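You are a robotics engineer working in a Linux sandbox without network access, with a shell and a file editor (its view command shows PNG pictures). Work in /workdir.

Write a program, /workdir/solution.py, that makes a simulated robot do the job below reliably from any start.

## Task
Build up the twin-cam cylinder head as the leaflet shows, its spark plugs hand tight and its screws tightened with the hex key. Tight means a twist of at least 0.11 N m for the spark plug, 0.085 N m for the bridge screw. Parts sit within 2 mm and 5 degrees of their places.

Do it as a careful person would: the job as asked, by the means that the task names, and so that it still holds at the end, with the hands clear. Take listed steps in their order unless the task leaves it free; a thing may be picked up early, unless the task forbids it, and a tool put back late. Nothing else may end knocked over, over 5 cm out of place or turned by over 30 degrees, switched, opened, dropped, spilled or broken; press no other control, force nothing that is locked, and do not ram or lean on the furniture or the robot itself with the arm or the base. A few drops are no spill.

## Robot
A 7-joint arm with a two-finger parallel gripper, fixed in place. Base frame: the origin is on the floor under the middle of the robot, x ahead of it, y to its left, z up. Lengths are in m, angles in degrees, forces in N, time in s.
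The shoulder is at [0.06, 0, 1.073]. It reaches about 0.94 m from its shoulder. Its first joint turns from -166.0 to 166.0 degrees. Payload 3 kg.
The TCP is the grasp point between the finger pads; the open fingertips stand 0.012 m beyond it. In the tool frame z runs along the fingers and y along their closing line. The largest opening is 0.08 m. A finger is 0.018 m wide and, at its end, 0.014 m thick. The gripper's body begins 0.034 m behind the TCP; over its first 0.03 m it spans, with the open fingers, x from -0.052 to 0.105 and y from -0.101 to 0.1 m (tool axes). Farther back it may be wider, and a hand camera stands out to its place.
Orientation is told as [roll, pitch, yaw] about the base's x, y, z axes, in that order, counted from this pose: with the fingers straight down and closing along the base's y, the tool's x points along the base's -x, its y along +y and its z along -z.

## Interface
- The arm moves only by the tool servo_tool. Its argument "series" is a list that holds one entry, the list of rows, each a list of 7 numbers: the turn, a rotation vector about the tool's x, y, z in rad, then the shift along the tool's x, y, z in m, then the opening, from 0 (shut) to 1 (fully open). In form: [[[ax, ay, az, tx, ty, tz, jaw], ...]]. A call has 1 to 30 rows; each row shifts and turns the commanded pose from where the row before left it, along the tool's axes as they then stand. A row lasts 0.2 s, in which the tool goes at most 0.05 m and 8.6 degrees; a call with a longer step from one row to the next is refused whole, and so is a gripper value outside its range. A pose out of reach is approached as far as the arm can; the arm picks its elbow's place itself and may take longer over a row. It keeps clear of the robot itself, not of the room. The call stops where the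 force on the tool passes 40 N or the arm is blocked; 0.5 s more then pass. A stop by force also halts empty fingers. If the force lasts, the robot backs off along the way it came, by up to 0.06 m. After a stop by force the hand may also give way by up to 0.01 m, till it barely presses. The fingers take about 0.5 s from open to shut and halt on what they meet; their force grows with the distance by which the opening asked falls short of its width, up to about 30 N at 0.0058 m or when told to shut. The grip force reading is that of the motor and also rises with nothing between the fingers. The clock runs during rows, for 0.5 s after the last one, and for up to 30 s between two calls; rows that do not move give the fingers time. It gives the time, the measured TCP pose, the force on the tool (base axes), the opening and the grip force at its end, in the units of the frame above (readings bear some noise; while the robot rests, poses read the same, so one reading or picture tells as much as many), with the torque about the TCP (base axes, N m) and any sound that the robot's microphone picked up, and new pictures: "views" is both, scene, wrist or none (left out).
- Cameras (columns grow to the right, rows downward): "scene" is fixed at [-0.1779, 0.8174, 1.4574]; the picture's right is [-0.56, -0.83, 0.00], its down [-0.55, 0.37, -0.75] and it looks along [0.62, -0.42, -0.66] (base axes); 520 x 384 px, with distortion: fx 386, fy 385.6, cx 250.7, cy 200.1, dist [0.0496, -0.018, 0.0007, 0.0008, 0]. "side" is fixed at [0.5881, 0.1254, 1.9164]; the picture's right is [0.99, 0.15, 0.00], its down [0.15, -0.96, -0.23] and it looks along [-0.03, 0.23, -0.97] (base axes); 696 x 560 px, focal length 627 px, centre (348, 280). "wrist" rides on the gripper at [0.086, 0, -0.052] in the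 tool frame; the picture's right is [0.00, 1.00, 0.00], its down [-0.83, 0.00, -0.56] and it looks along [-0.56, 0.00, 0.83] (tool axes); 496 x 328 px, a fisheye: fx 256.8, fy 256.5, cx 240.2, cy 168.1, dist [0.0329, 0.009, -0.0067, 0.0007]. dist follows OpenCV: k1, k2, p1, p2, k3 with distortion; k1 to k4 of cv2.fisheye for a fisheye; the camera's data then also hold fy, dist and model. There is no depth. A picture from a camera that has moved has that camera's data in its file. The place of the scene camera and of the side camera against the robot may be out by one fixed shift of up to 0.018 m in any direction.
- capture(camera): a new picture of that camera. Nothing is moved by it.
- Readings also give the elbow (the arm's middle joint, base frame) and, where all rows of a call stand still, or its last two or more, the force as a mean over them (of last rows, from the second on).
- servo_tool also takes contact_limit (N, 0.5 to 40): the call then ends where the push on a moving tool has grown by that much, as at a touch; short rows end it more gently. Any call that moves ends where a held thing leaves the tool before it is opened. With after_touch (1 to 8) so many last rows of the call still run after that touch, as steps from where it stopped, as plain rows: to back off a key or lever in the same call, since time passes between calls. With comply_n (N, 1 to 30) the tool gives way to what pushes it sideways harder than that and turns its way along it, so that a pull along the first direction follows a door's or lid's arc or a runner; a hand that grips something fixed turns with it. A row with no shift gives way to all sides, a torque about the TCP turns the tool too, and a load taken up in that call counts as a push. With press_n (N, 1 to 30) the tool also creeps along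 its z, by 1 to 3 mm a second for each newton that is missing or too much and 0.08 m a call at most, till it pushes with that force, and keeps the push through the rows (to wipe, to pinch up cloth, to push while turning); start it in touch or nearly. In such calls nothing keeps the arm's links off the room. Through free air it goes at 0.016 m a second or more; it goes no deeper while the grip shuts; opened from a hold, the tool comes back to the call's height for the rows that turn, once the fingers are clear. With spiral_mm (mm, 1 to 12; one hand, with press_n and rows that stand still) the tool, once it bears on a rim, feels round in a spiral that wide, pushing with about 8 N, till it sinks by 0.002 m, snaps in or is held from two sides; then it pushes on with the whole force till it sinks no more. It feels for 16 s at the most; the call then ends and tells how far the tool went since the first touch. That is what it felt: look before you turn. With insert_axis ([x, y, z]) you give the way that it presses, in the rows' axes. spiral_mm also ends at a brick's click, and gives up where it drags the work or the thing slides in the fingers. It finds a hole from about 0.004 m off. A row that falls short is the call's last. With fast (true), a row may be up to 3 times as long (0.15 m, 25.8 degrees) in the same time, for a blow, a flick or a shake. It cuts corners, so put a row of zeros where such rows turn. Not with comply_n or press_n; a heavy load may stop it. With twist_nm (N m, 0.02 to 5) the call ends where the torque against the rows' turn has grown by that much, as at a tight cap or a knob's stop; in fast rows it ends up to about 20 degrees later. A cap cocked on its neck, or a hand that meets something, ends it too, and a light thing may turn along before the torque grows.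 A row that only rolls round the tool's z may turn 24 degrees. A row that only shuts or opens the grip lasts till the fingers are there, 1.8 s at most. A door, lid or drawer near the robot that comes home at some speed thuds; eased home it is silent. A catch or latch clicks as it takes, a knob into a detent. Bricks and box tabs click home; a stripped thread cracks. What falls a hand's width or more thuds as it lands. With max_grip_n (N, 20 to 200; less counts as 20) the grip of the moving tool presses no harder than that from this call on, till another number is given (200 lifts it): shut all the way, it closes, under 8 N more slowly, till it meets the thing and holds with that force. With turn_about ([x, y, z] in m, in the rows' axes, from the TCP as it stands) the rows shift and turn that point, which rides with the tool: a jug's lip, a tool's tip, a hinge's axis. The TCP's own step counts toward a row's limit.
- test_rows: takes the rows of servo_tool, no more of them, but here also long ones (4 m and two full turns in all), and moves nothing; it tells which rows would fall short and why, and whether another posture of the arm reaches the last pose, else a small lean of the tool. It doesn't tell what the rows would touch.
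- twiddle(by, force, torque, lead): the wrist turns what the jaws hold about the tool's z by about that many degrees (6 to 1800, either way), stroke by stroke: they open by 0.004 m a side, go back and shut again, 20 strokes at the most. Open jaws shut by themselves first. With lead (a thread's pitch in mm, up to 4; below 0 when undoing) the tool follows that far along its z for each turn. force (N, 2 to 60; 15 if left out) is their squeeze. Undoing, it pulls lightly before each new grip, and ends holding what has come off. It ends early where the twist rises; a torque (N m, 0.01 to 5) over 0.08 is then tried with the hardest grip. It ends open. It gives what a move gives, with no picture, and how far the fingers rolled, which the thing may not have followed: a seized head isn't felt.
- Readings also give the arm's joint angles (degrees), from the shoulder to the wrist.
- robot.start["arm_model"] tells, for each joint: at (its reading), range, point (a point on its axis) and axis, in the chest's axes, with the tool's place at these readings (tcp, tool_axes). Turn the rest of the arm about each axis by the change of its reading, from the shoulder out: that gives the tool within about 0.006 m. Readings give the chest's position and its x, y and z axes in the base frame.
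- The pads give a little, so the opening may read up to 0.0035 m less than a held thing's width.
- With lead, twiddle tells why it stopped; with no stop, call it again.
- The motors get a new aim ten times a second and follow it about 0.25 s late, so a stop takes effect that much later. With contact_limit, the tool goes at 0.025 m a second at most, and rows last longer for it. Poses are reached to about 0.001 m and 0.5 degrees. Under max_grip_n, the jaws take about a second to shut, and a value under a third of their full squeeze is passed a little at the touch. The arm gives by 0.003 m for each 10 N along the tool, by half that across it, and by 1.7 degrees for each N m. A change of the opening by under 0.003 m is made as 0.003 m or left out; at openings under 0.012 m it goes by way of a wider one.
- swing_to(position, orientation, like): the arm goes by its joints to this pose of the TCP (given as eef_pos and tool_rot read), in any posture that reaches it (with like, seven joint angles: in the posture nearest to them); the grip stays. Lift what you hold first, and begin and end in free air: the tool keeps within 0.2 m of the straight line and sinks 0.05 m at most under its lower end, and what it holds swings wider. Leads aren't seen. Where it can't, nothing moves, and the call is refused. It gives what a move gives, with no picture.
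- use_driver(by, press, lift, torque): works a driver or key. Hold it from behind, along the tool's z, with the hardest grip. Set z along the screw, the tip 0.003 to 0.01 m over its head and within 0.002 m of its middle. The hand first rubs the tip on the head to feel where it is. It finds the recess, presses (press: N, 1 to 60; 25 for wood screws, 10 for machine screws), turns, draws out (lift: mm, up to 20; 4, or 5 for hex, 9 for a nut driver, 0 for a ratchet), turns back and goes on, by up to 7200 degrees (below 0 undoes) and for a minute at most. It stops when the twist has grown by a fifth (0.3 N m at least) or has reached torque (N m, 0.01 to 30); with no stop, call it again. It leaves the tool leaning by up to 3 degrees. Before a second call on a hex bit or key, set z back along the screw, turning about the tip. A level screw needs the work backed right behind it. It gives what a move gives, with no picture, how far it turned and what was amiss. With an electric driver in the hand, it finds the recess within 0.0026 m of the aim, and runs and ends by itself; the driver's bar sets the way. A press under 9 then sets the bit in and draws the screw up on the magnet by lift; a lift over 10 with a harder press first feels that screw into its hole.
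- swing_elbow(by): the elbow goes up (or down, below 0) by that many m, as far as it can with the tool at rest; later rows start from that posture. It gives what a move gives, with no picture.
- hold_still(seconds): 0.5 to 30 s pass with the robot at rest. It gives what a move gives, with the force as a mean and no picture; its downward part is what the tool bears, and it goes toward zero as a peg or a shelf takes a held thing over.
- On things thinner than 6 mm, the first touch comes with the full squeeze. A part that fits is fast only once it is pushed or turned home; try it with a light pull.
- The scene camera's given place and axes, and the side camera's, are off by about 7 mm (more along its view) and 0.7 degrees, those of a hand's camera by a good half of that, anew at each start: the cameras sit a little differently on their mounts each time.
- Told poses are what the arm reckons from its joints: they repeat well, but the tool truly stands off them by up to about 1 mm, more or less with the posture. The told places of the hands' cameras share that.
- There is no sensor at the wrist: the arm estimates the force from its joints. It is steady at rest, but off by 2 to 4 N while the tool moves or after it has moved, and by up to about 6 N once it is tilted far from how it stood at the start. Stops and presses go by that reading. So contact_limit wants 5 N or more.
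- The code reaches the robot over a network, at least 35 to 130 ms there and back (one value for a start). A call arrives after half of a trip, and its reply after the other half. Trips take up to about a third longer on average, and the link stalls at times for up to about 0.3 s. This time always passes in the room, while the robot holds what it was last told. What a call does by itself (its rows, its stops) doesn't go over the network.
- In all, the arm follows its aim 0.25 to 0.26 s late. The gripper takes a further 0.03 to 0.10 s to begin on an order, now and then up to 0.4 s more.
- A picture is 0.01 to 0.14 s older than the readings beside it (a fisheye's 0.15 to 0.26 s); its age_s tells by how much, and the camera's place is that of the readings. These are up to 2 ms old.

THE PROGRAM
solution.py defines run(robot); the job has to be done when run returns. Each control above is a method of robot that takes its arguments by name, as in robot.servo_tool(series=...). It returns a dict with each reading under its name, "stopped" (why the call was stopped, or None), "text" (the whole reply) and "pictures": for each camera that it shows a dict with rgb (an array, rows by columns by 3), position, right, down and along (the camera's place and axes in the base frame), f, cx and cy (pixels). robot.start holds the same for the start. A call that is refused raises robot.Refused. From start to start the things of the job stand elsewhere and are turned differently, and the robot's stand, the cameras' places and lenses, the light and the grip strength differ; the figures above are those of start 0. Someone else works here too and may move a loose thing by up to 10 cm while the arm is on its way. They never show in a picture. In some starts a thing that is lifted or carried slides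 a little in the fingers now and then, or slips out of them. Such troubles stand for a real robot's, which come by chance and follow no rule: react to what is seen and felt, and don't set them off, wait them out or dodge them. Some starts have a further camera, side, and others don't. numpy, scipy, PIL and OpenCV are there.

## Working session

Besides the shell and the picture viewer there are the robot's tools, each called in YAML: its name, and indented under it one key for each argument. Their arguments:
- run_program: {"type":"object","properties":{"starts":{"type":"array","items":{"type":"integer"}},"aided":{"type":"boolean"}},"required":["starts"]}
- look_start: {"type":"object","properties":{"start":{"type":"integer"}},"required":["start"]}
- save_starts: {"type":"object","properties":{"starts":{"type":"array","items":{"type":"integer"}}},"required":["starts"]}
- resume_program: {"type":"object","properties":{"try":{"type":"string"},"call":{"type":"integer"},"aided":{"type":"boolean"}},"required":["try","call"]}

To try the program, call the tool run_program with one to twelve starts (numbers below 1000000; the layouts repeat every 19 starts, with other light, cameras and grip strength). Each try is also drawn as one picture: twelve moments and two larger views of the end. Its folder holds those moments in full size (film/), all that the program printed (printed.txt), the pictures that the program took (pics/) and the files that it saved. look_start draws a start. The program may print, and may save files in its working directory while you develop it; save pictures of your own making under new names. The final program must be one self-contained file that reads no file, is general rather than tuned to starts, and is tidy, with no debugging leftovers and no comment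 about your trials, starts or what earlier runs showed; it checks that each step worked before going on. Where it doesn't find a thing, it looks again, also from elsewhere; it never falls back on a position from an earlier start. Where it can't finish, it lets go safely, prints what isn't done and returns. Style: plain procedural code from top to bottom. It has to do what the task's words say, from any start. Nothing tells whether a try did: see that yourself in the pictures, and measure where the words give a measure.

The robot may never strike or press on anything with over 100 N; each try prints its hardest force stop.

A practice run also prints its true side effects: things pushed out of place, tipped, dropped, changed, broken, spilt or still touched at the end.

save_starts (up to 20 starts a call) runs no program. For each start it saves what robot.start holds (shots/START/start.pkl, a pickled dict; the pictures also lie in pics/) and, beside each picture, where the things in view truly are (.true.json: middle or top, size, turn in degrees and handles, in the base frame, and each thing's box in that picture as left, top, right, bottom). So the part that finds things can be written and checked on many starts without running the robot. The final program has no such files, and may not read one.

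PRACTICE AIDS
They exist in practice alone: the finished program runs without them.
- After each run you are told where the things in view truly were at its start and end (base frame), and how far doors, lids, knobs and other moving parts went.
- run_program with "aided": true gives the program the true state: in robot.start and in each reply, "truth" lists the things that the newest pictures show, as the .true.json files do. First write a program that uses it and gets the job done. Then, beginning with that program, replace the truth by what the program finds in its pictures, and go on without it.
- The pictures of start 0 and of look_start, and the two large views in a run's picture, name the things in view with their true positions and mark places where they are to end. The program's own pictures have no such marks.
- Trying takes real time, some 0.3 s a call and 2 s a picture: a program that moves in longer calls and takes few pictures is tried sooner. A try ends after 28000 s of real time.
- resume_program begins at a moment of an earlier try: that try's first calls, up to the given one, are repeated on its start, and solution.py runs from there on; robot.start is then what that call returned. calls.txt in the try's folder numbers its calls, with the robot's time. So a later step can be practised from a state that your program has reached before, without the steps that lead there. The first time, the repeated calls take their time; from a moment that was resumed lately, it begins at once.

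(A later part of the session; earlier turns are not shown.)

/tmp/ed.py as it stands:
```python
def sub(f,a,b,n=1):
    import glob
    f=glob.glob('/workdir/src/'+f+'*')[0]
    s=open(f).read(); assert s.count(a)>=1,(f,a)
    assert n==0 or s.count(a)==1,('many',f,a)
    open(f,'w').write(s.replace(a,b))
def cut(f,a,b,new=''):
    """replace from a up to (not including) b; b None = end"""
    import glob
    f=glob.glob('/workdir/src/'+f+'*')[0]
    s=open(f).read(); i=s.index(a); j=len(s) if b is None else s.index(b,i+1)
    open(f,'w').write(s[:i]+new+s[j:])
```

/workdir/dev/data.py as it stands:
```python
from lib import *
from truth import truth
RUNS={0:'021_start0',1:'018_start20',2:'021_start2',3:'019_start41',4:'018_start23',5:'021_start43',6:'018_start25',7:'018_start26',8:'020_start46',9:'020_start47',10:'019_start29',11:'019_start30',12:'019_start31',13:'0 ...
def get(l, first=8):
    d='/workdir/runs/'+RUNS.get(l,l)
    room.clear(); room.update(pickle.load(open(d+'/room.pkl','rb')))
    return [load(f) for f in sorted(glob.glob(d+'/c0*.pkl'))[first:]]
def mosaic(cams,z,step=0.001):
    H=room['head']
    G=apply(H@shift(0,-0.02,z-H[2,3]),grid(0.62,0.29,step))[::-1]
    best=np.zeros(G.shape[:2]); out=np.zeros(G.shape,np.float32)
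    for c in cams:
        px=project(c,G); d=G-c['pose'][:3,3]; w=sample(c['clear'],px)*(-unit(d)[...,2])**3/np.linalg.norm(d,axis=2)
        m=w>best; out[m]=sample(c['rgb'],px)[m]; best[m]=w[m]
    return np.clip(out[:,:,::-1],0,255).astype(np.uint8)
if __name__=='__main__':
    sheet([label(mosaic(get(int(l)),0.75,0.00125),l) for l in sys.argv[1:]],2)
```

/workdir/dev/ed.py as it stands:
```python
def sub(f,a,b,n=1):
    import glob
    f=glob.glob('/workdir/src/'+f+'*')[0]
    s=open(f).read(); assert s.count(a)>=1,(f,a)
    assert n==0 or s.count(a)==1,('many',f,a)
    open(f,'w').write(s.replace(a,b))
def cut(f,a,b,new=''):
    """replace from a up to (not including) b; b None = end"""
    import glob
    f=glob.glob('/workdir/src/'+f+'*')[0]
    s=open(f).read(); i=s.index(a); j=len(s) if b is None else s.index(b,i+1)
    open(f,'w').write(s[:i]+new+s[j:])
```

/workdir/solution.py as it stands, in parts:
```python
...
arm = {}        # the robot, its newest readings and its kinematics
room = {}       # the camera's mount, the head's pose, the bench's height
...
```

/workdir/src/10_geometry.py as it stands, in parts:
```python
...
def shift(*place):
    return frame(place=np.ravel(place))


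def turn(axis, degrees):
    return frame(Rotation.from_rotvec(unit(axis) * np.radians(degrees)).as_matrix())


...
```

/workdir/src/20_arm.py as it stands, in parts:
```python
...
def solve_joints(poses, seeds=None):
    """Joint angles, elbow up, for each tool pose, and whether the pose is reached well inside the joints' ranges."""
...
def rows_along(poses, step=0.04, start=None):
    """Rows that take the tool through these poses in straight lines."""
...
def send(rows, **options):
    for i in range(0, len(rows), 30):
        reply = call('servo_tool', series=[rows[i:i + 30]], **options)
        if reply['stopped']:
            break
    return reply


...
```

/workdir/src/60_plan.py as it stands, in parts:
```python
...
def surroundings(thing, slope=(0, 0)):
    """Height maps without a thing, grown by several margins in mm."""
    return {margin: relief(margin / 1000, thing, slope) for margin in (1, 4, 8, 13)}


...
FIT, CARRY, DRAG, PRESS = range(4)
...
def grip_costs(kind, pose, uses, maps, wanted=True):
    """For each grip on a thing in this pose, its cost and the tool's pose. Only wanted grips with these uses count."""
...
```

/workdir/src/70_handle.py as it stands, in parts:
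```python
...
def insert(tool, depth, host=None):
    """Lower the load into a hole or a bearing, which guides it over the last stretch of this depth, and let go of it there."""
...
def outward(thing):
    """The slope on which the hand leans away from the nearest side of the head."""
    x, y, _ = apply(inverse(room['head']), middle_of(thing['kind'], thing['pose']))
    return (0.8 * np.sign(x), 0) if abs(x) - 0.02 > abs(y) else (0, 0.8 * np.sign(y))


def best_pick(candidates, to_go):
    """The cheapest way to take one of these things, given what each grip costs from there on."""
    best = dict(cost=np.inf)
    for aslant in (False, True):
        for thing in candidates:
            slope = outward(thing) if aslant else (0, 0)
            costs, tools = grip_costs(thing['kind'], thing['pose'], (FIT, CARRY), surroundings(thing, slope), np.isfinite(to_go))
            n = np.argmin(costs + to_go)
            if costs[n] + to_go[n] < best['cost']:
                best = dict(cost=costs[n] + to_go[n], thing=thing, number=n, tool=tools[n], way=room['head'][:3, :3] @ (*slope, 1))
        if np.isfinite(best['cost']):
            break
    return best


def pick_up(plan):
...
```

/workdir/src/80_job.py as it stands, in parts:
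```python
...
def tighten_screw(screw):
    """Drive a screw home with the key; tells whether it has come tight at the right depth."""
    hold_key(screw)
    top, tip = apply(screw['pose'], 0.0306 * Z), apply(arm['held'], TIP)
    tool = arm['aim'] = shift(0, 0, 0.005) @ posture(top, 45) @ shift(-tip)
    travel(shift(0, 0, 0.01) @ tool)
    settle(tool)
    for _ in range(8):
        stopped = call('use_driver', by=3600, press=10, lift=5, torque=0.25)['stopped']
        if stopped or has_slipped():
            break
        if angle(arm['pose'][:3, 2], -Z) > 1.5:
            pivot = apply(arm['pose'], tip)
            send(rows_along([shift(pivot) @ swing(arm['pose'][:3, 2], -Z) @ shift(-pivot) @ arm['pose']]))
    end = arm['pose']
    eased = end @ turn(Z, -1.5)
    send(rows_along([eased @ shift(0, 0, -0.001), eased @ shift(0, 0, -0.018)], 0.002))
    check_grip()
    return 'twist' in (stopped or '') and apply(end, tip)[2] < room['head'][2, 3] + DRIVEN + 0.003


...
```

```bash
cd /workdir && cat dev/pl.py dev/lib.py; cat src/45_find_head*
```

```text
from data import *
import time
_d=pickle.load(open('../shots/0/start.pkl','rb'))
arm.update(model=_d['arm_model'],chest=np.array(_d['chest position']),load=None,jaw=1.0,failed=[]); take_readings(_d)
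def world(l):
    r,t=pickle.load(open(f'/workdir/dev/det/{l}.pkl','rb')); room.clear(); room.update(r); things[:]=t
    for x in things: x.pop('mapped',None)
    if not of_kind('key'):
        k=[x for x in truth(l) if 'key' in x['name']]
        c=k[0]['centre'] if k else apply(room['head'],(0.36,0,0))
        P=shift(*c[:2],room['bench'])@frame(room['head'][:3,:3])
        things.extend([dict(kind='key',pose=P@shift(0,0,0.112),fitted=False),dict(kind='stand',pose=P,fitted=False)])
    for x in things:
        if x['kind'] in ('plug','screw') and headroom(relief(0,x),x['pose'][None],surface_of(x['kind'])*[0,0,1]+[0,0,0])[0]>0 and abs(middle_of(x['kind'],x['pose'])[2]-room['bench']-(0.01 if x['kind']=='plug' else 0.0043))<0.0025:
            m=middle_of(x['kind'],x['pose']); x['pose']=shift(*m[:2],room['bench'])@turn(Z,heading(x['pose'][:3,2]))@STOCK[x['kind']][1][0]
SEATS=[('plug',shift(x,0,-0.012),0.006) for x in (-PLUG_X,PLUG_X)]+[('large tappet',shift(x,CAM_Y,-0.0146),0.004) for x in BORE_X]+[('small tappet',shift(x,-CAM_Y,-0.0146),0.004) for x in BORE_X]+[('inlet cam',shift(0,CAM_Y,WALL),0),('exhaust cam',shift(0,-CAM_Y,WALL),0)]+[('bridge',shift(x,0,WALL),0) for x in (-WALL_X,WALL_X)]+[('screw',shift(x,y,0.0207),0.009) for x in (-WALL_X,WALL_X) for y in (-SCREW_Y,SCREW_Y)]
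def use_of(k): return np.array([g['use'] for g in GRIPS[k]])
if __name__=='__main__':
  for l in map(int,sys.argv[1:]):
    world(l); H=room['head']; t0=time.time(); out=[]
    for kind,seat,drop in SEATS:
        res=[]; u=use_of(kind)
        place=grip_costs(kind,H@shift(0,0,drop)@seat,(FIT,),surroundings(None))[0]
        for t in of_kind(kind):
            if t['fitted']: continue
            pick=grip_costs(kind,t['pose'],(FIT,),surroundings(t))[0]
            if np.isinf((pick+place).min()): pick=grip_costs(kind,t['pose'],(FIT,CARRY,DRAG,PRESS),surroundings(t))[0]
            res.append(((pick+place).min(),pick[u<=CARRY].min(),pick.min(),place.min(),id(t),t))
        if not res: continue
        d,c,e,n,_,t=min(res)
        at=(apply(inverse(H),middle_of(kind,t["pose"]))[:2]*1000).round().astype(int)
        out.append(f'{kind[:1]}{d:.0f}' if d<99 else f'{kind[:3]}~{c:.0f}' if c<99 else f'{kind[:3].upper()}[{e:.0f}]@{at}'.replace('  ',' '))
        if n>99: out.append('NOSEAT')
        t.update(pose=H@seat,fitted=True)
    for t in of_kind('key'):
        p=grip_costs('key',t['pose'],(FIT,CARRY),surroundings(t))[0]
        out.append('key r=%.2f %.0f %.0f'%(radius(t['pose'][:3,3]),p[use_of('key')==FIT].min(),p.min()))
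    print(l,round(time.time()-t0),' '.join(out),flush=True)
import glob, pickle, sys
import numpy as np
np.set_printoptions(suppress=True, linewidth=170)
for _f in sorted(glob.glob('/workdir/src/[0-9]*.py')):
    exec(compile(open(_f).read(), _f, 'exec'))

def load_old(f):
    c = pickle.load(open(f, 'rb')); cam = camera(c)
    cam.update(told=cam['pose'], opening=0.08, reading=frame(c['R'], c['tcp']))
    return cam

def draw(cam, items, scale=3, crop=None):
    im = cv2.resize(np.clip(cam['rgb'], 0, 255).astype(np.uint8)[:, :, ::-1], None, fx=scale, fy=scale, interpolation=cv2.INTER_CUBIC)
    allp = []
    for pts, col in items:
        px = project(cam, pts); allp.append(px)
        for p in px:
            cv2.circle(im, tuple(np.round((p + 0.5) * scale - 0.5).astype(int)), 0 if scale < 3 else 1, col, -1)
    if crop:
        m = np.vstack(allp); c = ((m.min(0) + m.max(0)) / 2 * scale).astype(int)
        im = np.pad(im, ((crop[1], crop[1]), (crop[0], crop[0]), (0, 0)))
        c = np.clip(c, 0, [496 * scale, 328 * scale]).astype(int)
        im = im[c[1] + crop[1] // 2:c[1] + crop[1] // 2 + crop[1], c[0] + crop[0] // 2:c[0] + crop[0] // 2 + crop[0]]
    return np.ascontiguousarray(im[::-1, ::-1])

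def sheet(ims, cols, out='/tmp/a.png'):
    H = max(i.shape[0] for i in ims); W = max(i.shape[1] for i in ims)
    o = np.zeros((H * ((len(ims) + cols - 1) // cols), W * cols, 3), np.uint8)
    for k, i in enumerate(ims):
        o[(k // cols) * H:(k // cols) * H + i.shape[0], (k % cols) * W:(k % cols) * W + i.shape[1]] = i
    cv2.imwrite(out, o)

def label(im, s):
    cv2.putText(im, s, (3, 13), cv2.FONT_HERSHEY_SIMPLEX, 0.45, (0, 255, 255), 1); return im

def load(f):
    c = pickle.load(open(f, 'rb')); c['rgb'] = c['rgb'].astype(np.float32)
    return mount_camera(c)

def overlay(cam, shape, pose, scale=3, crop=None, col=(0, 255, 0)):
    m = outline_of(shape, apply(inverse(pose), cam['pose'][:3, 3]))
    return draw(cam, [(apply(pose, m[:, :3]), col)], scale, crop)

def fit_dims(cams, build, dims, pose, axes_free=(1,1,1,1,1,1), n=4, reach=(4,3,2,2)):
    """optimise pose + dims; build(dims)->shape"""
    dims = np.array(dims, float)
    for rc in reach:
        shape = build(dims); seen = []
        for cam in cams:
            eye = apply(inverse(pose), cam['pose'][:3, 3])
            m = outline_of(shape, eye)
            px, ac, _, f = find_edges(cam, m, pose, rc)
            E = np.vstack([p['edges'] for p in shape])
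            # derivative of mark position wrt dims through nearest point on the perturbed outline
            D = []
            for k in range(len(dims)):
                d2 = dims.copy(); d2[k] += 0.3
                m2 = outline_of(build(d2), eye)
                dist = np.linalg.norm(m[:, None, :3] - m2[None, :, :3], axis=2) + 0.01 * (1 - np.abs(m[:, 3:6] @ m2[:, 3:6].T))
                j = dist.argmin(1); v = m2[j, :3] - m[:, :3]; v -= m[:, 3:6] * (v * m[:, 3:6]).sum(1, keepdims=True)
                v[np.linalg.norm(v, axis=1) > 0.0007] = 0
                D.append(v / 0.3)
            seen.append((cam, m[f, :3], px[f], ac[f], np.array(D)[:, f] if len(dims) else np.zeros((0, f.sum(), 3))))
        fr = np.array(axes_free, float)
        def res(x):
            P = pose @ nudge(x[:6] * fr)
            return np.concatenate([((project(c, apply(P, p + np.einsum('k,kni->ni', x[6:] * 1000, D))) - q) * a).sum(1) for c, p, q, a, D in seen] + [x * 30])
        r = least_squares(res, np.zeros(6 + len(dims)), loss='soft_l1', f_scale=0.5, x_scale=0.001)
        pose = pose @ nudge(r.x[:6] * fr); dims += r.x[6:] * 1000
    return pose, dims, np.median(np.abs(r.fun))

def state(run, n):
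    """the picture of call n of a run, with the program's state then"""
    d = glob.glob('/workdir/runs/%s*' % run)[0] if run[-1] != '/' else '/workdir/runs/' + run[:-1]
    cam, (a, r, t), truth = pickle.load(open(d + '/c%04d.pkl' % n, 'rb'))
    arm.update(a); room.clear(); room.update(r); things[:] = t
    f = sorted(glob.glob(d + '/pics/*_wrist.png'), key=lambda s: int(s.split('/')[-1].split('_')[0]))
    cs = sorted(glob.glob(d + '/c[0-9]*.pkl')); f = [f[cs.index(d + '/c%04d.pkl' % n) - len(cs)]]
    cam['rgb'] = cv2.imread(f[0])[:, :, ::-1].astype(np.float32); cam['truth'] = truth
    return mount_camera(cam)

def viewpoint(target, distance, spin=0.0, lean=0.0):
    """The tool pose at which the hand's camera looks at a point from this distance."""
    pose = posture(target, spin, lean)
    return shift(-pose[:3, :3] @ apply(room['mount'], distance * Z)) @ pose


def start_up(robot):
    start = robot.start
    arm.update(robot=robot, model=start['arm_model'], chest=np.array(start['chest position']),
               jaw=1.0, load=None, failed=[], aim=np.eye(4))
    take_readings(start)
    room.clear()
    things.clear()
    room['bench'] = 0.74
    room['told mount'] = room['mount'] = inverse(arm['pose']) @ camera(start['pictures']['wrist'])['pose']


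def glances():
    """Pictures that may show the head: first those of the fixed cameras, then the hand's from all round the robot."""
    for name in ('scene', 'side'):
        if name in arm['robot'].start['pictures']:
            yield camera(arm['robot'].start['pictures'][name])
    for yaw in (0, 45, 90, 135, -45, -90, -135):
        travel(viewpoint(apply(turn(Z, yaw), (0.65, 0, room['bench'])), 0.45, 0, -10), 0.3)
        yield look()


def measure_head(cam):
    """Take pictures from all round the head, and fix its pose and the camera's mount by them."""
    cams, middle = [cam], room['head'][:3, 3]
    for spin in (-100, -30, 45, 120, 195):
        travel(posture(middle + 0.1 * Z, spin), DECK + 0.1)
        cams.append(look())
    for leans in ((25, 15), (-25, -15, -5)):
        views = [viewpoint(middle, 0.2, 0, lean) for lean in leans]
        travel(views[solve_joints(views)[1].argmax()], DECK + 0.1)
        cams.append(look())
    learn_wood(cams)
    return calibrate(cams)


def find_head():
    bench, mount = room['bench'], room['mount']
    for guess in map(spot_green_plate, glances()):
        if guess is not None:
            travel(viewpoint(guess, 0.32, 0, -10), 0.21)
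            cam = look()
            score, room['head'] = match_deck(cam, guess)
            if score > 0.4 and measure_head(cam):
                things.append(dict(kind='head', pose=room['head'], fitted=True))
                return
            room.update(bench=bench, mount=mount)
            del room['head']
    raise Lost('the cylinder head is not to be found')
```

```bash
cd /workdir && grep -H -A2 "use_driver.*twist" runs/02[5-7]*/all.txt | grep -v "^--" | sed -E 's/runs.([^/]*).all.txt[:-]/\1 /; s/J \[[^]]*\]//; s/\{[^}]*\}//; s/\(the readings.*//; s/open [0-9.]* //' | cut -c1-190 | head -90
```

```text
026_start20 650 use_driver 1938.4 <-88.1 -64.2 145.2|0.01 -0.00 -1.00> rot [-0.7 -0.4 -3.2] F [-2.3 -0.5  1.3] T [0.26, -0.16, 0.19] g 28.4    turned: 682.0 | stopped: the twist has grown
026_start20 651 servo_tool 1941.7 <-87.3 -64.4 162.4|0.01 -0.00 -1.00> rot [-0.6 -0.4 -1.5] F [-2.8  1.3  1.8] T [0.1, -0.22, 0.09] g 28.2   10 
026_start20 652 servo_tool 1945.2 <-88.9 -12.2 166.9|0.00 0.00 -1.00> rot [-0.1 -0.1 44.5] F [-1.5  0.4  1.3] T [0.17, -0.16, 0.09] g 28.1   10 
026_start20 661 use_driver 2104.4 <-87.9 63.1 145.0|0.00 0.01 -1.00> rot [-0.3 -0.7 46.6] F [-0.8  0.3  3.4] T [0.04, -0.08, 0.05] g 28.0    turned: 632.0 | stopped: the twist has grown
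026_start20 662 servo_tool 2107.0 <-87.9 62.8 162.6|0.00 0.01 -1.00> rot [-0.3 -0.7 47.9] F [-1.3  0.2 -0.2] T [0.06, -0.12, 0.03] g 28.3   10 
026_start20 663 servo_tool 2109.6 <88.0 -11.4 167.0|0.00 0.00 -1.00> rot [-0.2  0.  45.2] F [-2.7  1.   1.4] T [-0.06, -0.32, -0.03] g 28.2   9 
026_start20 678 use_driver 2321.1 <88.6 -64.9 144.2|0.01 0.01 -1.00> rot [-0.1 -0.8 -4.2] F [-2.1  0.6  1.8] T [0.06, -0.26, 0.04] g 27.7    turned: 653.0 | stopped: the twist has grown
026_start20 679 servo_tool 2323.6 <87.4 -65.4 146.5|0.00 0.00 -1.00> rot [ 0.  -0.1 -2.5] F [ -0.9   2.7 -32.6] T [0.61, -0.22, -0.15] g 28.0   10 
026_start20 680 servo_tool 2326.4 <88.8 -11.0 181.3|0.01 0.00 -1.00> rot [-0.5 -0.2 45. ] F [-2.2  0.1  2.2] T [0.22, -0.27, 0.07] g 27.9   10 
026_start20 690 use_driver 2492.5 <88.0 63.9 145.0|0.01 0.00 -1.00> rot [-0.4 -0.3 40.8] F [-1.7  0.6  2.1] T [0.18, -0.22, 0.2] g 28.7    turned: 630.0 | stopped: the twist has grown
026_start20 691 servo_tool 2495.0 <87.9 64.3 163.1|0.01 0.00 -1.00> rot [-0.4 -0.3 42.1] F [-2.   0.2 -0.7] T [0.15, -0.32, 0.11] g 28.4   10 
026_start20 692 servo_tool 2499.3 <208.1 -177.0 66.3|0.00 -0.01 -1.00> rot [ 0.   0.6 68. ] F [-2.6  1.2  0.9] T [0.02, -0.28, 0.08] g 27.9   12 
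026_start29 539 use_driver 1604.7 <-89.0 -64.7 144.2|-0.02 -0.00 -1.00> rot [  0.    1.  -85.2] F [-0.1 -0.4  0.8] T [0.1, -0.03, -0.08] g 39.1    turned: 349.0 | stopped: the twist has grow
026_start29 540 servo_tool 1607.3 <-88.5 -64.3 162.2|-0.02 -0.00 -1.00> rot [  0.    1.  -83.8] F [-0.1 -1.1  0.1] T [0.21, 0.02, -0.26] g 39.0   10 
026_start29 541 servo_tool 1611.1 <-87.7 -11.7 166.2|-0.01 0.00 -1.00> rot [ 0.3 -0.2  0. ] F [-0.6  1.3 -0.6] T [-0.23, -0.02, -0.06] g 39.0   15 
026_start29 553 use_driver 1832.0 <-88.9 63.5 143.2|-0.02 -0.00 -1.00> rot [  0.1   1.4 -80.2] F [0.1 0.  0.5] T [0.02, -0.06, -0.09] g 38.8    turned: 432.0 | stopped: the twist has grown
026_start29 554 servo_tool 1834.5 <-88.6 63.2 161.6|-0.02 -0.00 -1.00> rot [  0.1   1.3 -78.9] F [ 1.3 -1.1  0.3] T [0.09, 0.13, -0.22] g 39.6   10 
026_start29 555 servo_tool 1838.3 <88.9 -11.7 165.0|-0.00 0.00 -1.00> rot [ 0.2 -0.1 -0.2] F [ 0.8 -0.5  0.3] T [0.07, 0.13, -0.16] g 38.6   15 
026_start29 564 use_driver 1995.2 <86.6 -64.5 142.7|0.00 -0.02 -1.00> rot [ -0.7   0.8 -30.9] F [ 0.3 -1.2  0.5] T [0.16, -0.09, 0.06] g 39.2    turned: 465.0 | stopped: the twist has grown
026_start29 565 servo_tool 1997.7 <86.6 -64.4 160.6|0.00 -0.02 -1.00> rot [ -0.7   0.8 -29.6] F [ 0.7 -0.8  0.6] T [0.11, 0.12, -0.19] g 38.8   10 
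026_start29 566 servo_tool 1999.9 <88.5 -11.7 166.1|-0.00 -0.00 -1.00> rot [ 0.2  0.1 -0.2] F [ 1.2  0.  -0.1] T [0.08, 0.11, -0.06] g 39.0   7 
026_start29 574 use_driver 2159.7 <88.2 63.3 142.0|0.02 0.02 -1.00> rot [ -0.7   1.6 103. ] F [ 0.6 -1.4  1.9] T [-0.04, 0.09, -0.3] g 39.0    turned: 489.0 | stopped: the twist has grown
026_start29 575 servo_tool 2162.3 <87.0 63.0 160.0|0.02 0.02 -1.00> rot [ -0.8   1.6 104.5] F [ 0.7 -0.9  1.3] T [0.13, 0.06, -0.14] g 38.9   10 
026_start29 576 servo_tool 2166.8 <181.9 -144.9 64.3|0.02 -0.01 -1.00> rot [ 0.   1.3 60.2] F [0.6 0.7 0.4] T [-0.04, -0.05, -0.02] g 39.3   11 
027_start14 550 use_driver 1594.1 <-87.8 -64.9 145.2|-0.00 -0.00 -1.00> rot [  0.    0.1 -44.3] F [ 1.3 -2.   0.3] T [0.23, -0.02, 0.08] g 41.2    turned: 359.0 | stopped: the twist has grow
027_start14 551 servo_tool 1596.7 <-87.5 -64.6 163.4|-0.00 -0.00 -1.00> rot [  0.    0.1 -42.8] F [ 0.7 -1.6 -0.6] T [0.21, 0.11, -0.06] g 41.1   10 
027_start14 552 servo_tool 1602.0 <-87.7 84.5 185.3|0.00 -0.00 -1.00> rot [ 0.1  0.1 79.1] F [-0.4 -1.6  0.1] T [0.32, -0.07, 0.03] g 41.1   21 
027_start14 571 use_driver 1850.3 <-86.9 63.2 144.7|-0.00 0.00 -1.00> rot [  0.3   0.  -32.2] F [ 0.1 -1.2  1.3] T [0.14, -0.19, 0.02] g 40.2    turned: 145.0 | stopped: the twist has grown
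027_start14 572 servo_tool 1852.9 <-87.2 63.4 162.9|-0.00 0.00 -1.00> rot [  0.3   0.  -30.8] F [ 0.2 -2.5 -0.3] T [0.37, -0.11, -0.08] g 41.1   10 
027_start14 573 servo_tool 1857.4 <87.8 -164.2 185.4|-0.00 -0.00 -1.00> rot [ 0.2  0.  70.8] F [-0.5 -2.9  1.2] T [0.36, -0.21, 0.09] g 41.4   17 
027_start14 581 use_driver 2043.8 <88.4 -64.7 144.3|0.00 0.01 -1.00> rot [-0.5 -0.2 66.9] F [-0.9 -1.2  0.4] T [0.29, -0.24, 0.16] g 40.7    turned: 417.0 | stopped: the twist has grown
027_start14 582 servo_tool 2046.4 <89.2 -66.9 145.2|-0.00 0.00 -1.00> rot [-0.2 -0.1 67.6] F [  5.6   1.3 -36.2] T [0.31, -0.26, -0.02] g 41.1   10 
027_start14 583 servo_tool 2047.7 <89.9 -68.1 150.4|-0.00 0.01 -1.00> rot [-0.6 -0.5 67.8] F [-0.8  0.8  3.8] T [-0.08, -0.31, -0.14] g 41.3   8 stopped in row 2: force passed its limit at 4
027_start14 596 use_driver 2214.5 <88.6 62.5 140.7|0.01 -0.03 -1.00> rot [ -0.6   1.4 -10.2] F [ 0.  -2.7  1.2] T [0.15, -0.21, -0.1] g 40.9    turned: 417.0 | stopped: the twist has grown
027_start14 597 servo_tool 2217.1 <89.2 60.6 141.5|0.01 -0.03 -1.00> rot [-0.8  1.7 -9. ] F [  5.4   0.4 -31.5] T [0.27, -0.17, -0.22] g 40.8   10 
027_start14 598 servo_tool 2220.7 <326.9 4.7 103.9|-0.00 0.01 -1.00> rot [-0.4 -0.3 59.5] F [ 0.8 -1.2 -0.7] T [0.17, -0.07, 0.03] g 41.1   13 
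027_start22 741 use_driver 2146.8 <-87.9 -64.4 145.1|-0.00 -0.01 -1.00> rot [ -0.5   0.4 -72.8] F [0.8 0.4 1.5] T [-0.07, 0.13, -0.03] g 38.4    turned: 561.0 | stopped: the twist has grown
027_start22 742 servo_tool 2149.4 <-88.0 -64.1 163.1|-0.00 -0.01 -1.00> rot [ -0.5   0.4 -71.3] F [1.3 1.3 1. ] T [-0.21, 0.21, -0.07] g 38.4   10 
027_start22 743 servo_tool 2154.6 <-87.3 83.8 185.5|-0.00 0.00 -1.00> rot [ 0.1 -0.2 52.2] F [ 1.3 -0.7 -0.2] T [-0.05, 0.16, -0.09] g 37.8   21 
027_start22 754 use_driver 2388.3 <-86.8 63.5 143.9|0.01 -0.01 -1.00> rot [ 0.   0.8 45. ] F [1.6 0.  2.4] T [-0.1, 0.27, 0.0] g 37.9    turned: 786.0 | stopped: the twist has grown
027_start22 755 servo_tool 2390.9 <-87.1 64.2 161.9|0.01 -0.01 -1.00> rot [ 0.   0.8 46.8] F [0.9 1.2 0.6] T [-0.15, 0.13, -0.09] g 37.8   10 
027_start22 756 servo_tool 2394.4 <208.1 -65.1 185.1|0.00 0.00 -1.00> rot [-0.1 -0.1 35.8] F [ 0.9 -0.3  0.5] T [-0.04, 0.09, -0.07] g 37.3   13 
027_start22 765 use_driver 2549.7 <88.6 -63.4 143.6|0.01 -0.03 -1.00> rot [-0.4  2.1  9.7] F [-1.8  1.6  1.7] T [-0.13, -0.06, -0.2] g 38.1    turned: 684.0 | stopped: the twist has grown
027_start22 766 servo_tool 2552.2 <87.9 -63.1 148.3|0.02 -0.03 -1.00> rot [-0.8  1.9 11.4] F [ 1.5  0.5 -0.9] T [0.02, 0.26, -0.07] g 37.9   10 stopped in row 10: force passed its limit at 4
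027_start22 767 servo_tool 2554.7 <88.6 82.9 181.1|-0.01 -0.01 -1.00> rot [ 0.5  0.1 37.4] F [0.7 0.4 0.4] T [-0.13, 0.13, -0.15] g 37.7   7 
027_start22 779 use_driver 2768.4 <88.4 63.1 142.9|0.01 -0.05 -1.00> rot [-0.4  2.7  6.1] F [ 0.2 -0.7  2.8] T [0.07, 0.15, -0.04] g 38.2    turned: 365.0 | stopped: the twist has grown
027_start22 780 servo_tool 2771.0 <88.2 63.7 160.8|0.01 -0.05 -1.00> rot [-0.3  2.7  7.5] F [1.2 1.5 0.9] T [-0.2, 0.21, -0.13] g 37.8   10 
027_start22 781 servo_tool 2775.4 <299.0 83.6 87.7|0.00 -0.00 -1.00> rot [ -0.2  -0.1 -94. ] F [-0.7  0.9  0.3] T [-0.19, -0.01, -0.08] g 38.3   17 
027_start24 619 use_driver 1787.0 <-88.2 -64.2 146.0|0.01 0.00 -1.00> rot [ -0.5   0.5 102.2] F [1.  0.3 1.2] T [-0.04, -0.17, -0.05] g 38.8    turned: 599.0 | stopped: the twist has grown
027_start24 620 servo_tool 1789.8 <-87.5 -63.6 151.9|0.01 0.00 -1.00> rot [ -0.3   0.2 103.7] F [0.2 0.1 2.9] T [-0.03, -0.11, -0.03] g 39.3   10 stopped in row 10: force passed its limit at
027_start24 621 servo_tool 1792.3 <-45.3 76.4 179.6|0.00 -0.01 -1.00> rot [  0.3   0.3 104. ] F [ 1.1 -0.3  0.9] T [0.03, 0.09, 0.0] g 39.7   7 
027_start24 630 use_driver 1960.5 <-87.5 63.6 145.2|0.00 0.00 -1.00> rot [-0.1  0.  91.1] F [ 0.2 -1.1  1.7] T [-0.02, 0.01, -0.01] g 38.9    turned: 779.0 | stopped: the twist has grown
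027_start24 631 servo_tool 1963.1 <-87.5 63.6 163.1|-0.00 0.00 -1.00> rot [-0.1 -0.1 92.5] F [ 0.3 -0.7 -0.1] T [0.04, -0.09, -0.1] g 38.9   10 
027_start24 632 servo_tool 1965.8 <74.0 63.6 185.9|0.00 -0.00 -1.00> rot [ 0.   0.1 90.5] F [-0.7 -0.4 -0.7] T [-0.07, -0.16, -0.08] g 38.6   8 
027_start24 641 use_driver 2131.7 <87.9 -64.3 144.5|0.00 0.00 -1.00> rot [-0.3  0.  66.7] F [1.  0.2 0.9] T [-0.03, -0.15, -0.03] g 39.2    turned: 814.0 | stopped: the twist has grown
027_start24 642 servo_tool 2134.3 <88.1 -65.7 145.4|0.00 -0.01 -1.00> rot [ 0.   0.4 68.3] F [  2.6   2.2 -34.2] T [0.19, -0.2, -0.13] g 38.8   10 
027_start24 643 servo_tool 2135.6 <87.8 -65.8 150.9|0.00 -0.00 -1.00> rot [-0.2  0.2 68.3] F [0.6 0.6 1.1] T [-0.07, -0.11, 0.01] g 39.0   7 stopped in row 2: force passed its limit at 44 N 
027_start24 656 use_driver 2359.6 <88.2 63.9 141.3|0.01 0.00 -1.00> rot [-0.5  0.1 61.1] F [-0.8  0.5  1.7] T [-0.11, -0.06, -0.06] g 38.9    turned: 622.0 | stopped: the twist has grown
027_start24 657 servo_tool 2362.3 <87.8 64.2 159.5|0.01 0.00 -1.00> rot [-0.5  0.  62.4] F [ 0.  -0.7  1. ] T [0.02, 0.06, -0.07] g 38.7   10 
027_start24 658 servo_tool 2367.1 <288.6 -33.3 88.7|0.00 -0.00 -1.00> rot [ -0.1  -0.1 -43.6] F [1.1 0.4 1.4] T [-0.15, 0.0, 0.04] g 39.5   19 
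027_start30 589 use_driver 1701.2 <-87.9 -64.5 145.6|-0.00 0.01 -1.00> rot [ -0.3  -0.1 122.7] F [-0.5  0.9  1. ] T [0.04, -0.03, 0.09] g 38.4    turned: 754.0 | stopped: the twist has grown
027_start30 590 servo_tool 1703.8 <-87.2 -64.5 162.9|-0.00 0.01 -1.00> rot [ -0.3  -0.1 124.5] F [-1.4 -1.8 -0.2] T [0.31, -0.22, 0.06] g 39.3   10 
027_start30 591 servo_tool 1706.4 <-73.6 78.1 186.2|-0.00 0.00 -1.00> rot [ 0.1 -0.2 92.3] F [-1.3 -0.8  1.8] T [0.19, -0.2, -0.01] g 39.0   8 
027_start30 609 use_driver 1920.9 <-88.3 63.3 145.0|0.00 -0.00 -1.00> rot [-0.3  0.  16.4] F [-1.9  1.8  0.5] T [-0.12, -0.25, 0.17] g 39.2    turned: 678.0 | stopped: the twist has grown
027_start30 610 servo_tool 1923.4 <-88.1 63.1 162.4|0.00 -0.00 -1.00> rot [-0.3  0.  18.2] F [-2.2 -0.1 -1.3] T [0.19, -0.22, 0.13] g 39.1   10 
027_start30 611 servo_tool 1927.1 <200.1 -63.8 187.3|0.01 -0.00 -1.00> rot [-0.3  0.3 75.2] F [-2.7 -0.1  0.3] T [0.14, -0.24, 0.12] g 38.7   13 
027_start30 620 use_driver 2088.4 <87.4 -63.6 144.5|0.01 0.00 -1.00> rot [ -0.2   0.5 116.4] F [ 0.5 -1.  -0.9] T [0.2, 0.03, 0.04] g 38.7    turned: 563.0 | stopped: the twist has grown
027_start30 621 servo_tool 2090.9 <87.9 -63.6 162.5|0.01 0.00 -1.00> rot [ -0.2   0.5 118.2] F [-0.5  0.4 -0.5] T [-0.01, -0.07, -0.07] g 39.2   10 
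027_start30 622 servo_tool 2093.7 <101.7 77.9 185.2|0.00 -0.00 -1.00> rot [ 0.   0.3 77.9] F [-0.8 -0.3  0.7] T [0.12, -0.09, -0.01] g 38.5   9 
027_start30 628 use_driver 2265.2 <88.6 62.8 143.8|0.00 0.02 -1.00> rot [-0.3 -1.  60.7] F [-0.5  0.6  0.5] T [-0.16, 0.01, 0.08] g 39.2    turned: 771.0 | stopped: the twist has grown
027_start30 629 servo_tool 2267.8 <89.1 63.3 161.3|-0.00 0.02 -1.00> rot [-0.2 -1.  62.2] F [-1.  -1.4 -0.3] T [0.25, -0.18, 0.08] g 39.5   10 
027_start30 630 servo_tool 2272.1 <372.9 -24.3 88.8|-0.00 -0.00 -1.00> rot [  0.    0.1 -39.3] F [-2.2  1.1  0. ] T [0.0, -0.26, 0.09] g 38.8   17 
```

```bash
cd /workdir && python3 - <<'E'
import sys; sys.path.insert(0,'dev')
from ed import *
sub('70','''            slope = outward(thing) if aslant else (0, 0)
            costs, tools = grip_costs(thing['kind'], thing['pose'], (FIT, CARRY), surroundings(thing, slope), np.isfinite(to_go))
            n = np.argmin(costs + to_go)
            if costs[n] + to_go[n] < best['cost']:
                best = dict(cost=costs[n] + to_go[n], thing=thing, number=n, tool=tools[n], way=room['head'][:3, :3] @ (*slope, 1))
''','''            slope = outward(thing) if aslant else (0, 0)
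            way = room['head'][:3, :3] @ (*slope, 1)
            costs, tools = grip_costs(thing['kind'], thing['pose'], (FIT, CARRY), surroundings(thing, slope), np.isfinite(to_go))
            some = np.flatnonzero(np.isfinite(costs))
            if aslant and len(some):
                costs[some[~solve_joints(shift(0.05 * way) @ tools[some])[1]]] = np.inf
            n = np.argmin(costs + to_go)
            if costs[n] + to_go[n] < best['cost']:
                best = dict(cost=costs[n] + to_go[n], thing=thing, number=n, tool=tools[n], way=way)
''')
sub('80','''    end = arm['pose']
    eased = end @ turn(Z, -1.5)
    send(rows_along([eased @ shift(0, 0, -0.001), eased @ shift(0, 0, -0.018)], 0.002))
''','''    end = arm['pose']       # on its way out the key is rocked about its shaft, so that it does not stick
    send(rows_along([end @ turn(Z, -0.5 - 2 * (n % 2)) @ shift(0, 0, -0.0012 * n) for n in range(1, 16)]))
''')
E
dev/lg 027_start23 0 60 "refit\|search" | head -50; dev/lg 027_start26 0 75 "refit\|search" | head -90
```

```text
 2 4 match_deck -> [0.7712 ..] 
 17 39 measure_head -> True 
 17 39 find_head -> None 
 17 39 take_stock [[-0.17 0.27 ..] [-0.02 0.35 [0.42 0.25 -0.25 -0.42]] [0.12 0.27 ..]]
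 52 117 FOUND leaflet<-2.9 189.1 -82.0|0 0 1> 
 52 117 FOUND key<348.6 -0.2 30.0|0 -0.01 1> 
 52 117 FOUND inlet cam<-146.9 -7.4 -63.5|-0.95 0 0.30> TRUE-me [ 0.1 -0.2 -0.2] tilt 81 me 72.7
 52 117 FOUND exhaust cam<-299.4 119.1 -45.3|-0.01 0.01 1> TRUE-me [-3.2 -0.7 -0.4] tilt 0 me 0.8
 52 117 FOUND block<274.8 -146.0 -81.9|0 0 1> 
 52 117 FOUND rack<-299.2 78.9 -82.2|0 0 1> 
 52 117 FOUND bridge<174.6 -216.1 -82.0|0 0 1> TRUE-me [0.4 0.1 0.2] tilt 0 me 0.0
 52 117 FOUND bridge<241.2 35.1 -81.9|0 0 1> TRUE-me [-1.5 1.3 0. ] tilt 0 me 0.0
 52 117 FOUND plug<27.1 -85.2 -64.1|-0.12 -0.98 -0.15> TRUE-me [-0.3 -0.1 -2. ] tilt 99 me 98.7
 52 117 FOUND plug<428.9 -20.3 -71.8|0.81 -0.58 0> TRUE-me [-0.2 1.4 0. ] tilt 90 me 90.0
 52 117 FOUND large tappet<-263.0 -176.2 -82.0|0 0 1> TRUE-me [ 0.3 -0.4 0.1] tilt 0 me 0.0
 52 117 FOUND large tappet<-7.6 -220.4 -82.1|0 0 1> TRUE-me [-0.6 -0.3 0.3] tilt 0 me 0.0
 52 117 FOUND large tappet<-165.7 -189.2 -82.0|0 0 1> TRUE-me [-0.1 -1. 0.2] tilt 0 me 0.0
 52 117 FOUND large tappet<-489.6 -21.1 -81.8|0 0 1> TRUE-me [ 0.2 -0.4 -0. ] tilt 0 me 0.0
 52 117 FOUND small tappet<-356.1 -140.7 -81.8|0 0 1> TRUE-me [ 0.2 -0.4 -0. ] tilt 0 me 0.0
 52 117 FOUND small tappet<-244.2 -123.5 -81.7|0 0 1> TRUE-me [ 0. -0.8 -0.1] tilt 0 me 0.0
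 52 117 FOUND small tappet<-185.4 -46.0 -81.8|0 0 1> TRUE-me [ 0.7 -0.6 -0.1] tilt 0 me 0.0
 52 117 FOUND small tappet<-322.6 -52.7 -81.9|0 0 1> TRUE-me [ 0.7 -0.8 0. ] tilt 0 me 0.0
 52 117 FOUND screw<186.2 43.8 -79.2|-0.01 -0.99 0.10> TRUE-me [-1.6 0.8 -0.2] tilt 84 me 84.0
 52 117 FOUND screw<114.8 22.6 -77.0|0.65 -0.76 0.04> TRUE-me [59.7 18.4 -1.5] tilt 84 me 87.5
 52 117 FOUND screw<41.0 161.2 -79.3|-0.46 -0.88 0.10> TRUE-me [-2. 0.6 -0.1] tilt 84 me 84.0
 52 117 FOUND screw<-69.0 -160.7 -79.5|-0.87 -0.48 0.10> TRUE-me [266.8 197.4 0. ] tilt 84 me 84.0
 52 117 FOUND stand<348.5 -0.7 -82.0|0 0 1> 
 52 117 install plug <-42.0 0.0 -12.0|0 0 1> 0.006 0.006
 52 117 best_pick -> {cost=inf} 
 52 117 best_pick -> {cost=11.53 thing=plug<27.1 -85.2 -64.1|-0.12 -0.98 -0.15> number=73 tool=<20.1 -144.0 -67.0|0.02 0.15 -0.99> way=} 
 52 117 approach plug<27.1 -85.2 -64.1|-0.12 -0.98 -0.15> <20.1 -144.0 -67.0|0.02 0.15 -0.99> 0.019 
 57 160 lower -> -0.0006561 <21.6 -144.6 -67.7|0.01 0.15 -0.99> off [ 0.3 -1. -0.7]
 58 161 grasp -> None grip(use 1 w 12) n73 open 11.0
 2 3 match_deck -> [0.8091 ..] 
 17 40 measure_head -> True 
 17 40 find_head -> None 
 17 40 take_stock [[-0.17 0.27 ..] [-0.02 0.35 [0.42 0.25 -0.25 -0.42]] [0.12 0.27 ..]]
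 57 133 FOUND leaflet<80.5 225.8 -81.9|0 0 1> 
 57 133 FOUND key<408.9 64.4 29.7|0 -0.01 1> 
 57 133 FOUND inlet cam<-277.0 -19.1 -46.3|0.01 0.03 1> TRUE-me [-0.8 -0.3 0.9] tilt 0 me 2.0
 57 133 FOUND exhaust cam<-261.5 59.1 -46.4|0 0.01 1> TRUE-me [-1.8 0.8 1.1] tilt 0 me 0.8
 57 133 FOUND block<275.2 -144.3 -82.1|0 0 1> 
 57 133 FOUND rack<-269.3 20.1 -81.9|0 0 1> 
 57 133 FOUND bridge<-4.5 146.8 -81.9|0 0 1> TRUE-me [-0.2 0.9 0.6] tilt 0 me 0.0
 57 133 FOUND bridge<159.7 -24.2 -81.7|0 0 1> TRUE-me [-0.6 -0.3 0.4] tilt 0 me 0.0
 57 133 FOUND plug<167.5 60.4 -71.7|-0.69 0.72 0> TRUE-me [-0.7 -0.4 0.4] tilt 90 me 90.0
 57 133 FOUND plug<336.4 5.5 -71.9|-0.60 -0.80 0> TRUE-me [-0.6 0.2 0.6] tilt 90 me 90.0
 57 133 FOUND large tappet<-217.7 217.8 -81.9|0 0 1> TRUE-me [-0.4 0.8 0.6] tilt 0 me 0.0
 57 133 FOUND large tappet<-346.2 -177.0 -82.1|0 0 1> TRUE-me [-0.9 0. 0.8] tilt 0 me 0.0
 57 133 FOUND large tappet<24.9 -194.7 -81.9|0 0 1> TRUE-me [ 0.1 -0.4 0.6] tilt 0 me 0.0
 57 133 FOUND large tappet<-289.0 -121.7 -81.9|0 0 1> TRUE-me [-0.4 -0. 0.6] tilt 0 me 0.0
 57 133 FOUND small tappet<-35.7 -174.0 -81.9|0 0 1> TRUE-me [-0.4 -0.5 0.5] tilt 0 me 0.0
 57 133 FOUND small tappet<-199.7 -148.4 -82.1|0 0 1> TRUE-me [-0.5 0.1 0.7] tilt 0 me 0.0
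 57 133 FOUND small tappet<-97.9 -189.1 -81.9|0 0 1> TRUE-me [-0.1 -0.7 0.5] tilt 0 me 0.0
 57 133 FOUND small tappet<-490.7 -15.3 -81.9|0 0 1> TRUE-me [-0.1 -0.4 0.5] tilt 0 me 0.0
 57 133 FOUND screw<462.8 -218.8 -79.5|-0.98 0.15 0.10> TRUE-me [0.3 0.5 0.6] tilt 84 me 84.0
 57 133 FOUND screw<100.5 -156.5 -79.3|-0.03 0.99 0.10> TRUE-me [-0.3 -0.5 0.4] tilt 84 me 84.0
 57 133 FOUND screw<251.5 45.8 -79.4|-0.99 -0.07 0.10> TRUE-me [-136.5 -186.5 0.5] tilt 84 me 84.0
 57 133 FOUND screw<100.0 166.2 -79.5|0.90 -0.43 0.10> TRUE-me [ -14. -301.5 0.6] tilt 84 me 84.0
 57 133 FOUND stand<408.5 63.9 -82.3|0 0 1> 
 57 133 install plug <-42.0 0.0 -12.0|0 0 1> 0.006 0.006
 57 133 best_pick -> {cost=inf} 
 57 133 best_pick -> {cost=inf} 
 57 133 plan_drag -> {gain=0.04328 thing=plug<167.5 60.4 -71.7|-0.69 0.72 0> grip=grip(use 3 w 0) tool=<161.9 92.4 -54.5|-0.09 -0.08 -0.99> step=<228.2 -472.6 -821.3|0 0 
 57 133 plan_drag -> {gain=-inf} 
 57 133 drag {gain=0.04328 thing=plug<167.5 60.4 -71.7|-0.69 0.72 0> grip=grip(use 3 w 0) tool=<161.9 92.4 -54.5|-0.09 -0.08 -0.99> step=<228.2 -472.6 -821.3|0 0 1>}
 57 133 approach plug<167.5 60.4 -71.7|-0.69 0.72 0> <161.9 92.4 -54.5|-0.09 -0.08 -0.99> 0
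 62 176 lower -> -2.787e-05 <163.0 91.7 -54.4|-0.08 -0.08 -0.99> off [ 0. -0.8 -0. ]
 63 179 * servo_tool <187.2 79.7 -68.3|-0.09 -0.07 -0.99> 
 65 181 find_again plug<192.0 47.6 -71.6|-0.69 0.72 0>
 65 181 forget plug<192.0 47.6 -71.6|-0.69 0.72 0>
 65 181 look_round [0.534 0.033 0.75 ]
 71 199 FOUND plug<165.2 57.7 -71.8|-0.68 0.73 0> TRUE-me [-0.8 0. 0.5] tilt 90 me 90.0
 71 199 best_pick -> {cost=inf} 
 71 199 best_pick -> {cost=inf} 
 71 199 plan_drag -> {gain=-inf} 
 71 199 plan_drag -> {gain=0.05041 thing=plug<165.2 57.7 -71.8|-0.68 0.73 0> grip=grip(use 3 w 0) tool=<160.0 89.7 -54.6|-0.09 -0.08 -0.99> step=<228.1 -472.9 -821.3|0 0 
 71 199 drag {gain=0.05041 thing=plug<165.2 57.7 -71.8|-0.68 0.73 0> grip=grip(use 3 w 0) tool=<160.0 89.7 -54.6|-0.09 -0.08 -0.99> step=<228.1 -472.9 -821.3|0 0 1>}
 71 199 approach plug<165.2 57.7 -71.8|-0.68 0.73 0> <160.0 89.7 -54.6|-0.09 -0.08 -0.99> 0
```

```bash
cd /workdir && dev/lg 027_start26 71 200 "refit\|search\|plan_drag\|best_pick\|forget\|look_round\|find_again\|plan_stroke" | head -70; ls runs/027_start26 | grep -v "^c[0-9p]" ; ls runs/027_start26/film
```

```text
 71 199 FOUND plug<165.2 57.7 -71.8|-0.68 0.73 0> TRUE-me [-0.8 0. 0.5] tilt 90 me 90.0
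 71 199 drag {gain=0.05041 thing=plug<165.2 57.7 -71.8|-0.68 0.73 0> grip=grip(use 3 w 0) tool=<160.0 89.7 -54.6|-0.09 -0.08 -0.99> step=<228.1 -472.9 -821.3|0 0 1>}
 71 199 approach plug<165.2 57.7 -71.8|-0.68 0.73 0> <160.0 89.7 -54.6|-0.09 -0.08 -0.99> 0
 76 217 lower -> -4.152e-05 <160.4 89.6 -54.5|-0.09 -0.09 -0.99> off [ 0.5 -0.4 -0. ]
 77 220 * servo_tool <185.0 76.3 -68.3|-0.09 -0.08 -0.99> 
 84 238 FOUND plug<162.6 54.8 -71.8|-0.66 0.75 0> TRUE-me [-0.9 0.1 0.5] tilt 90 me 90.0
 84 238 drag {gain=0.04368 thing=plug<162.6 54.8 -71.8|-0.66 0.75 0> grip=grip(use 3 w 0) tool=<157.8 86.6 -53.9|-0.13 -0.11 -0.98> step=<227.6 -473.7 -821.3|0 0 1>}
 84 238 approach plug<162.6 54.8 -71.8|-0.66 0.75 0> <157.8 86.6 -53.9|-0.13 -0.11 -0.98> 0
 89 256 lower -> -0.0001583 <158.2 85.8 -53.9|-0.13 -0.11 -0.99> off [-0.1 -0.7 -0.2]
 90 258 * servo_tool <184.5 71.1 -63.6|-0.13 -0.11 -0.99> 
 97 277 FOUND plug<160.2 52.0 -71.4|-0.61 0.79 0> TRUE-me [-1.4 -0.7 -0. ] tilt 90 me 89.8
 97 277 drag {gain=0.0312 thing=plug<160.2 52.0 -71.4|-0.61 0.79 0> grip=grip(use 3 w 0) tool=<157.5 84.0 -53.4|-0.14 -0.10 -0.98> step=<226.6 -475.4 -821.3|0 0 1>}
 97 277 approach plug<160.2 52.0 -71.4|-0.61 0.79 0> <157.5 84.0 -53.4|-0.14 -0.10 -0.98> 0
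 102 293 lower -> 0.0007981 <156.8 83.5 -52.5|-0.14 -0.11 -0.98> off [-0. 0.3 0.8]
 103 295 * servo_tool <182.2 66.9 -64.9|-0.14 -0.11 -0.98> 
 110 316 FOUND plug<155.3 48.2 -72.3|-0.53 0.85 0.01> TRUE-me [-0.5 0.1 0.5] tilt 90 me 89.2
 110 316 drag {gain=0.02051 thing=plug<155.3 48.2 -72.3|-0.53 0.85 0.01> grip=grip(use 3 w 0) tool=<134.4 109.2 -57.0|-0.23 -0.13 -0.97> step=<213.2 -468.5 -821.3|0 0 1>}
 110 316 approach plug<155.3 48.2 -72.3|-0.53 0.85 0.01> <134.4 109.2 -57.0|-0.23 -0.13 -0.97> 0
 115 333 lower -> -0.0002564 <134.4 108.3 -57.0|-0.22 -0.13 -0.97> off [-0.4 -0.2 -0.3]
 116 335 * servo_tool <146.6 99.1 -61.9|-0.22 -0.13 -0.97> 
 123 356 FOUND plug<173.2 42.9 -71.9|-0.69 0.72 0> TRUE-me [-1.3 0.1 0.5] tilt 90 me 90.0
 123 356 rake plug
 123 356 approach key<408.9 64.4 29.7|0 -0.01 1> <408.9 64.4 29.7|0 0.01 -1> 0.0235 
 129 379 lower -> 0.0002948 <409.1 62.9 30.1|0 0.01 -1> off [-1. -0.1 0.3]
 130 380 grasp -> None grip(use 0 w 16) n0 open 17.0
 131 382 put_aside
 131 382 stand_key <408.6 63.9 29.7|0 0 -1>
 131 382 insert <408.6 63.9 29.7|0 0 -1> 0.03 stand<408.5 63.9 -82.3|0 0 1>
 134 394 gauge -> 0.0008437 cam134 held-nominal [ 1.8 0.1 -1.7]
 141 406 lower -> 0.001892 <407.6 63.9 30.0|0.01 0 -1> off [ 0.6 -0. 1.9]
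 149 425 rake plug
 149 425 approach key<409.1 64.5 30.5|0 0 1> <409.1 64.5 30.5|0 0 -1> 0.0235 
 154 443 lower -> -3.769e-05 <408.2 64.2 30.6|0 0 -1> off [ 0.4 0.6 -0. ]
 155 445 grasp -> None grip(use 0 w 16) n1 open 17.0
 156 446 put_aside
 156 446 stand_key <408.8 64.6 29.9|0 0 -1>
 156 446 insert <408.8 64.6 29.9|0 0 -1> 0.03 stand<408.8 64.6 -82.1|0 0 1>
 158 451 gauge -> 0.00052 cam158 held-nominal [ 0.5 -0.1 -1. ]
 166 464 lower -> 0.001912 <408.9 64.6 30.8|-0.01 0 -1> off [ 0.2 -0.1 1.9]
 175 490 rake plug
 175 490 approach key<408.4 65.0 30.1|0.01 -0.01 1> <408.4 65.0 30.1|-0.01 0.01 -1> 0.0235 
 180 506 lower -> 0.0009174 <408.0 64.3 31.2|-0.01 0.01 -1> off [-0.3 0.1 0.9]
 181 508 grasp -> None grip(use 0 w 16) n0 open 17.0
 182 509 put_aside
 182 509 stand_key <408.5 64.1 29.9|0 0 -1>
 182 509 insert <408.5 64.1 29.9|0 0 -1> 0.03 stand<408.4 64.1 -82.1|0 0 1>
 184 519 gauge -> 0.0008597 cam184 held-nominal [ 1.4 -0.1 -1.2]
 192 531 lower -> 0.002364 <407.2 64.7 31.1|0.01 0 -1> off [ 0.3 -0.1 2.4]
 193 548 * servo_tool <406.4 64.2 29.1|0.02 0 -1> the tool went since the first touch: [-0.0005, 0.0002, -0.0021]
all.txt
calls.txt
film
film.png
log.txt
pics
printed.txt
solution.py
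00_0s.png
01_82s.png
02_237s.png
03_391s.png
04_768s.png
05_1188s.png
06_1643s.png
07_2246s.png
08_3078s.png
09_3598s.png
10_4202s.png
11_4847s.png
```

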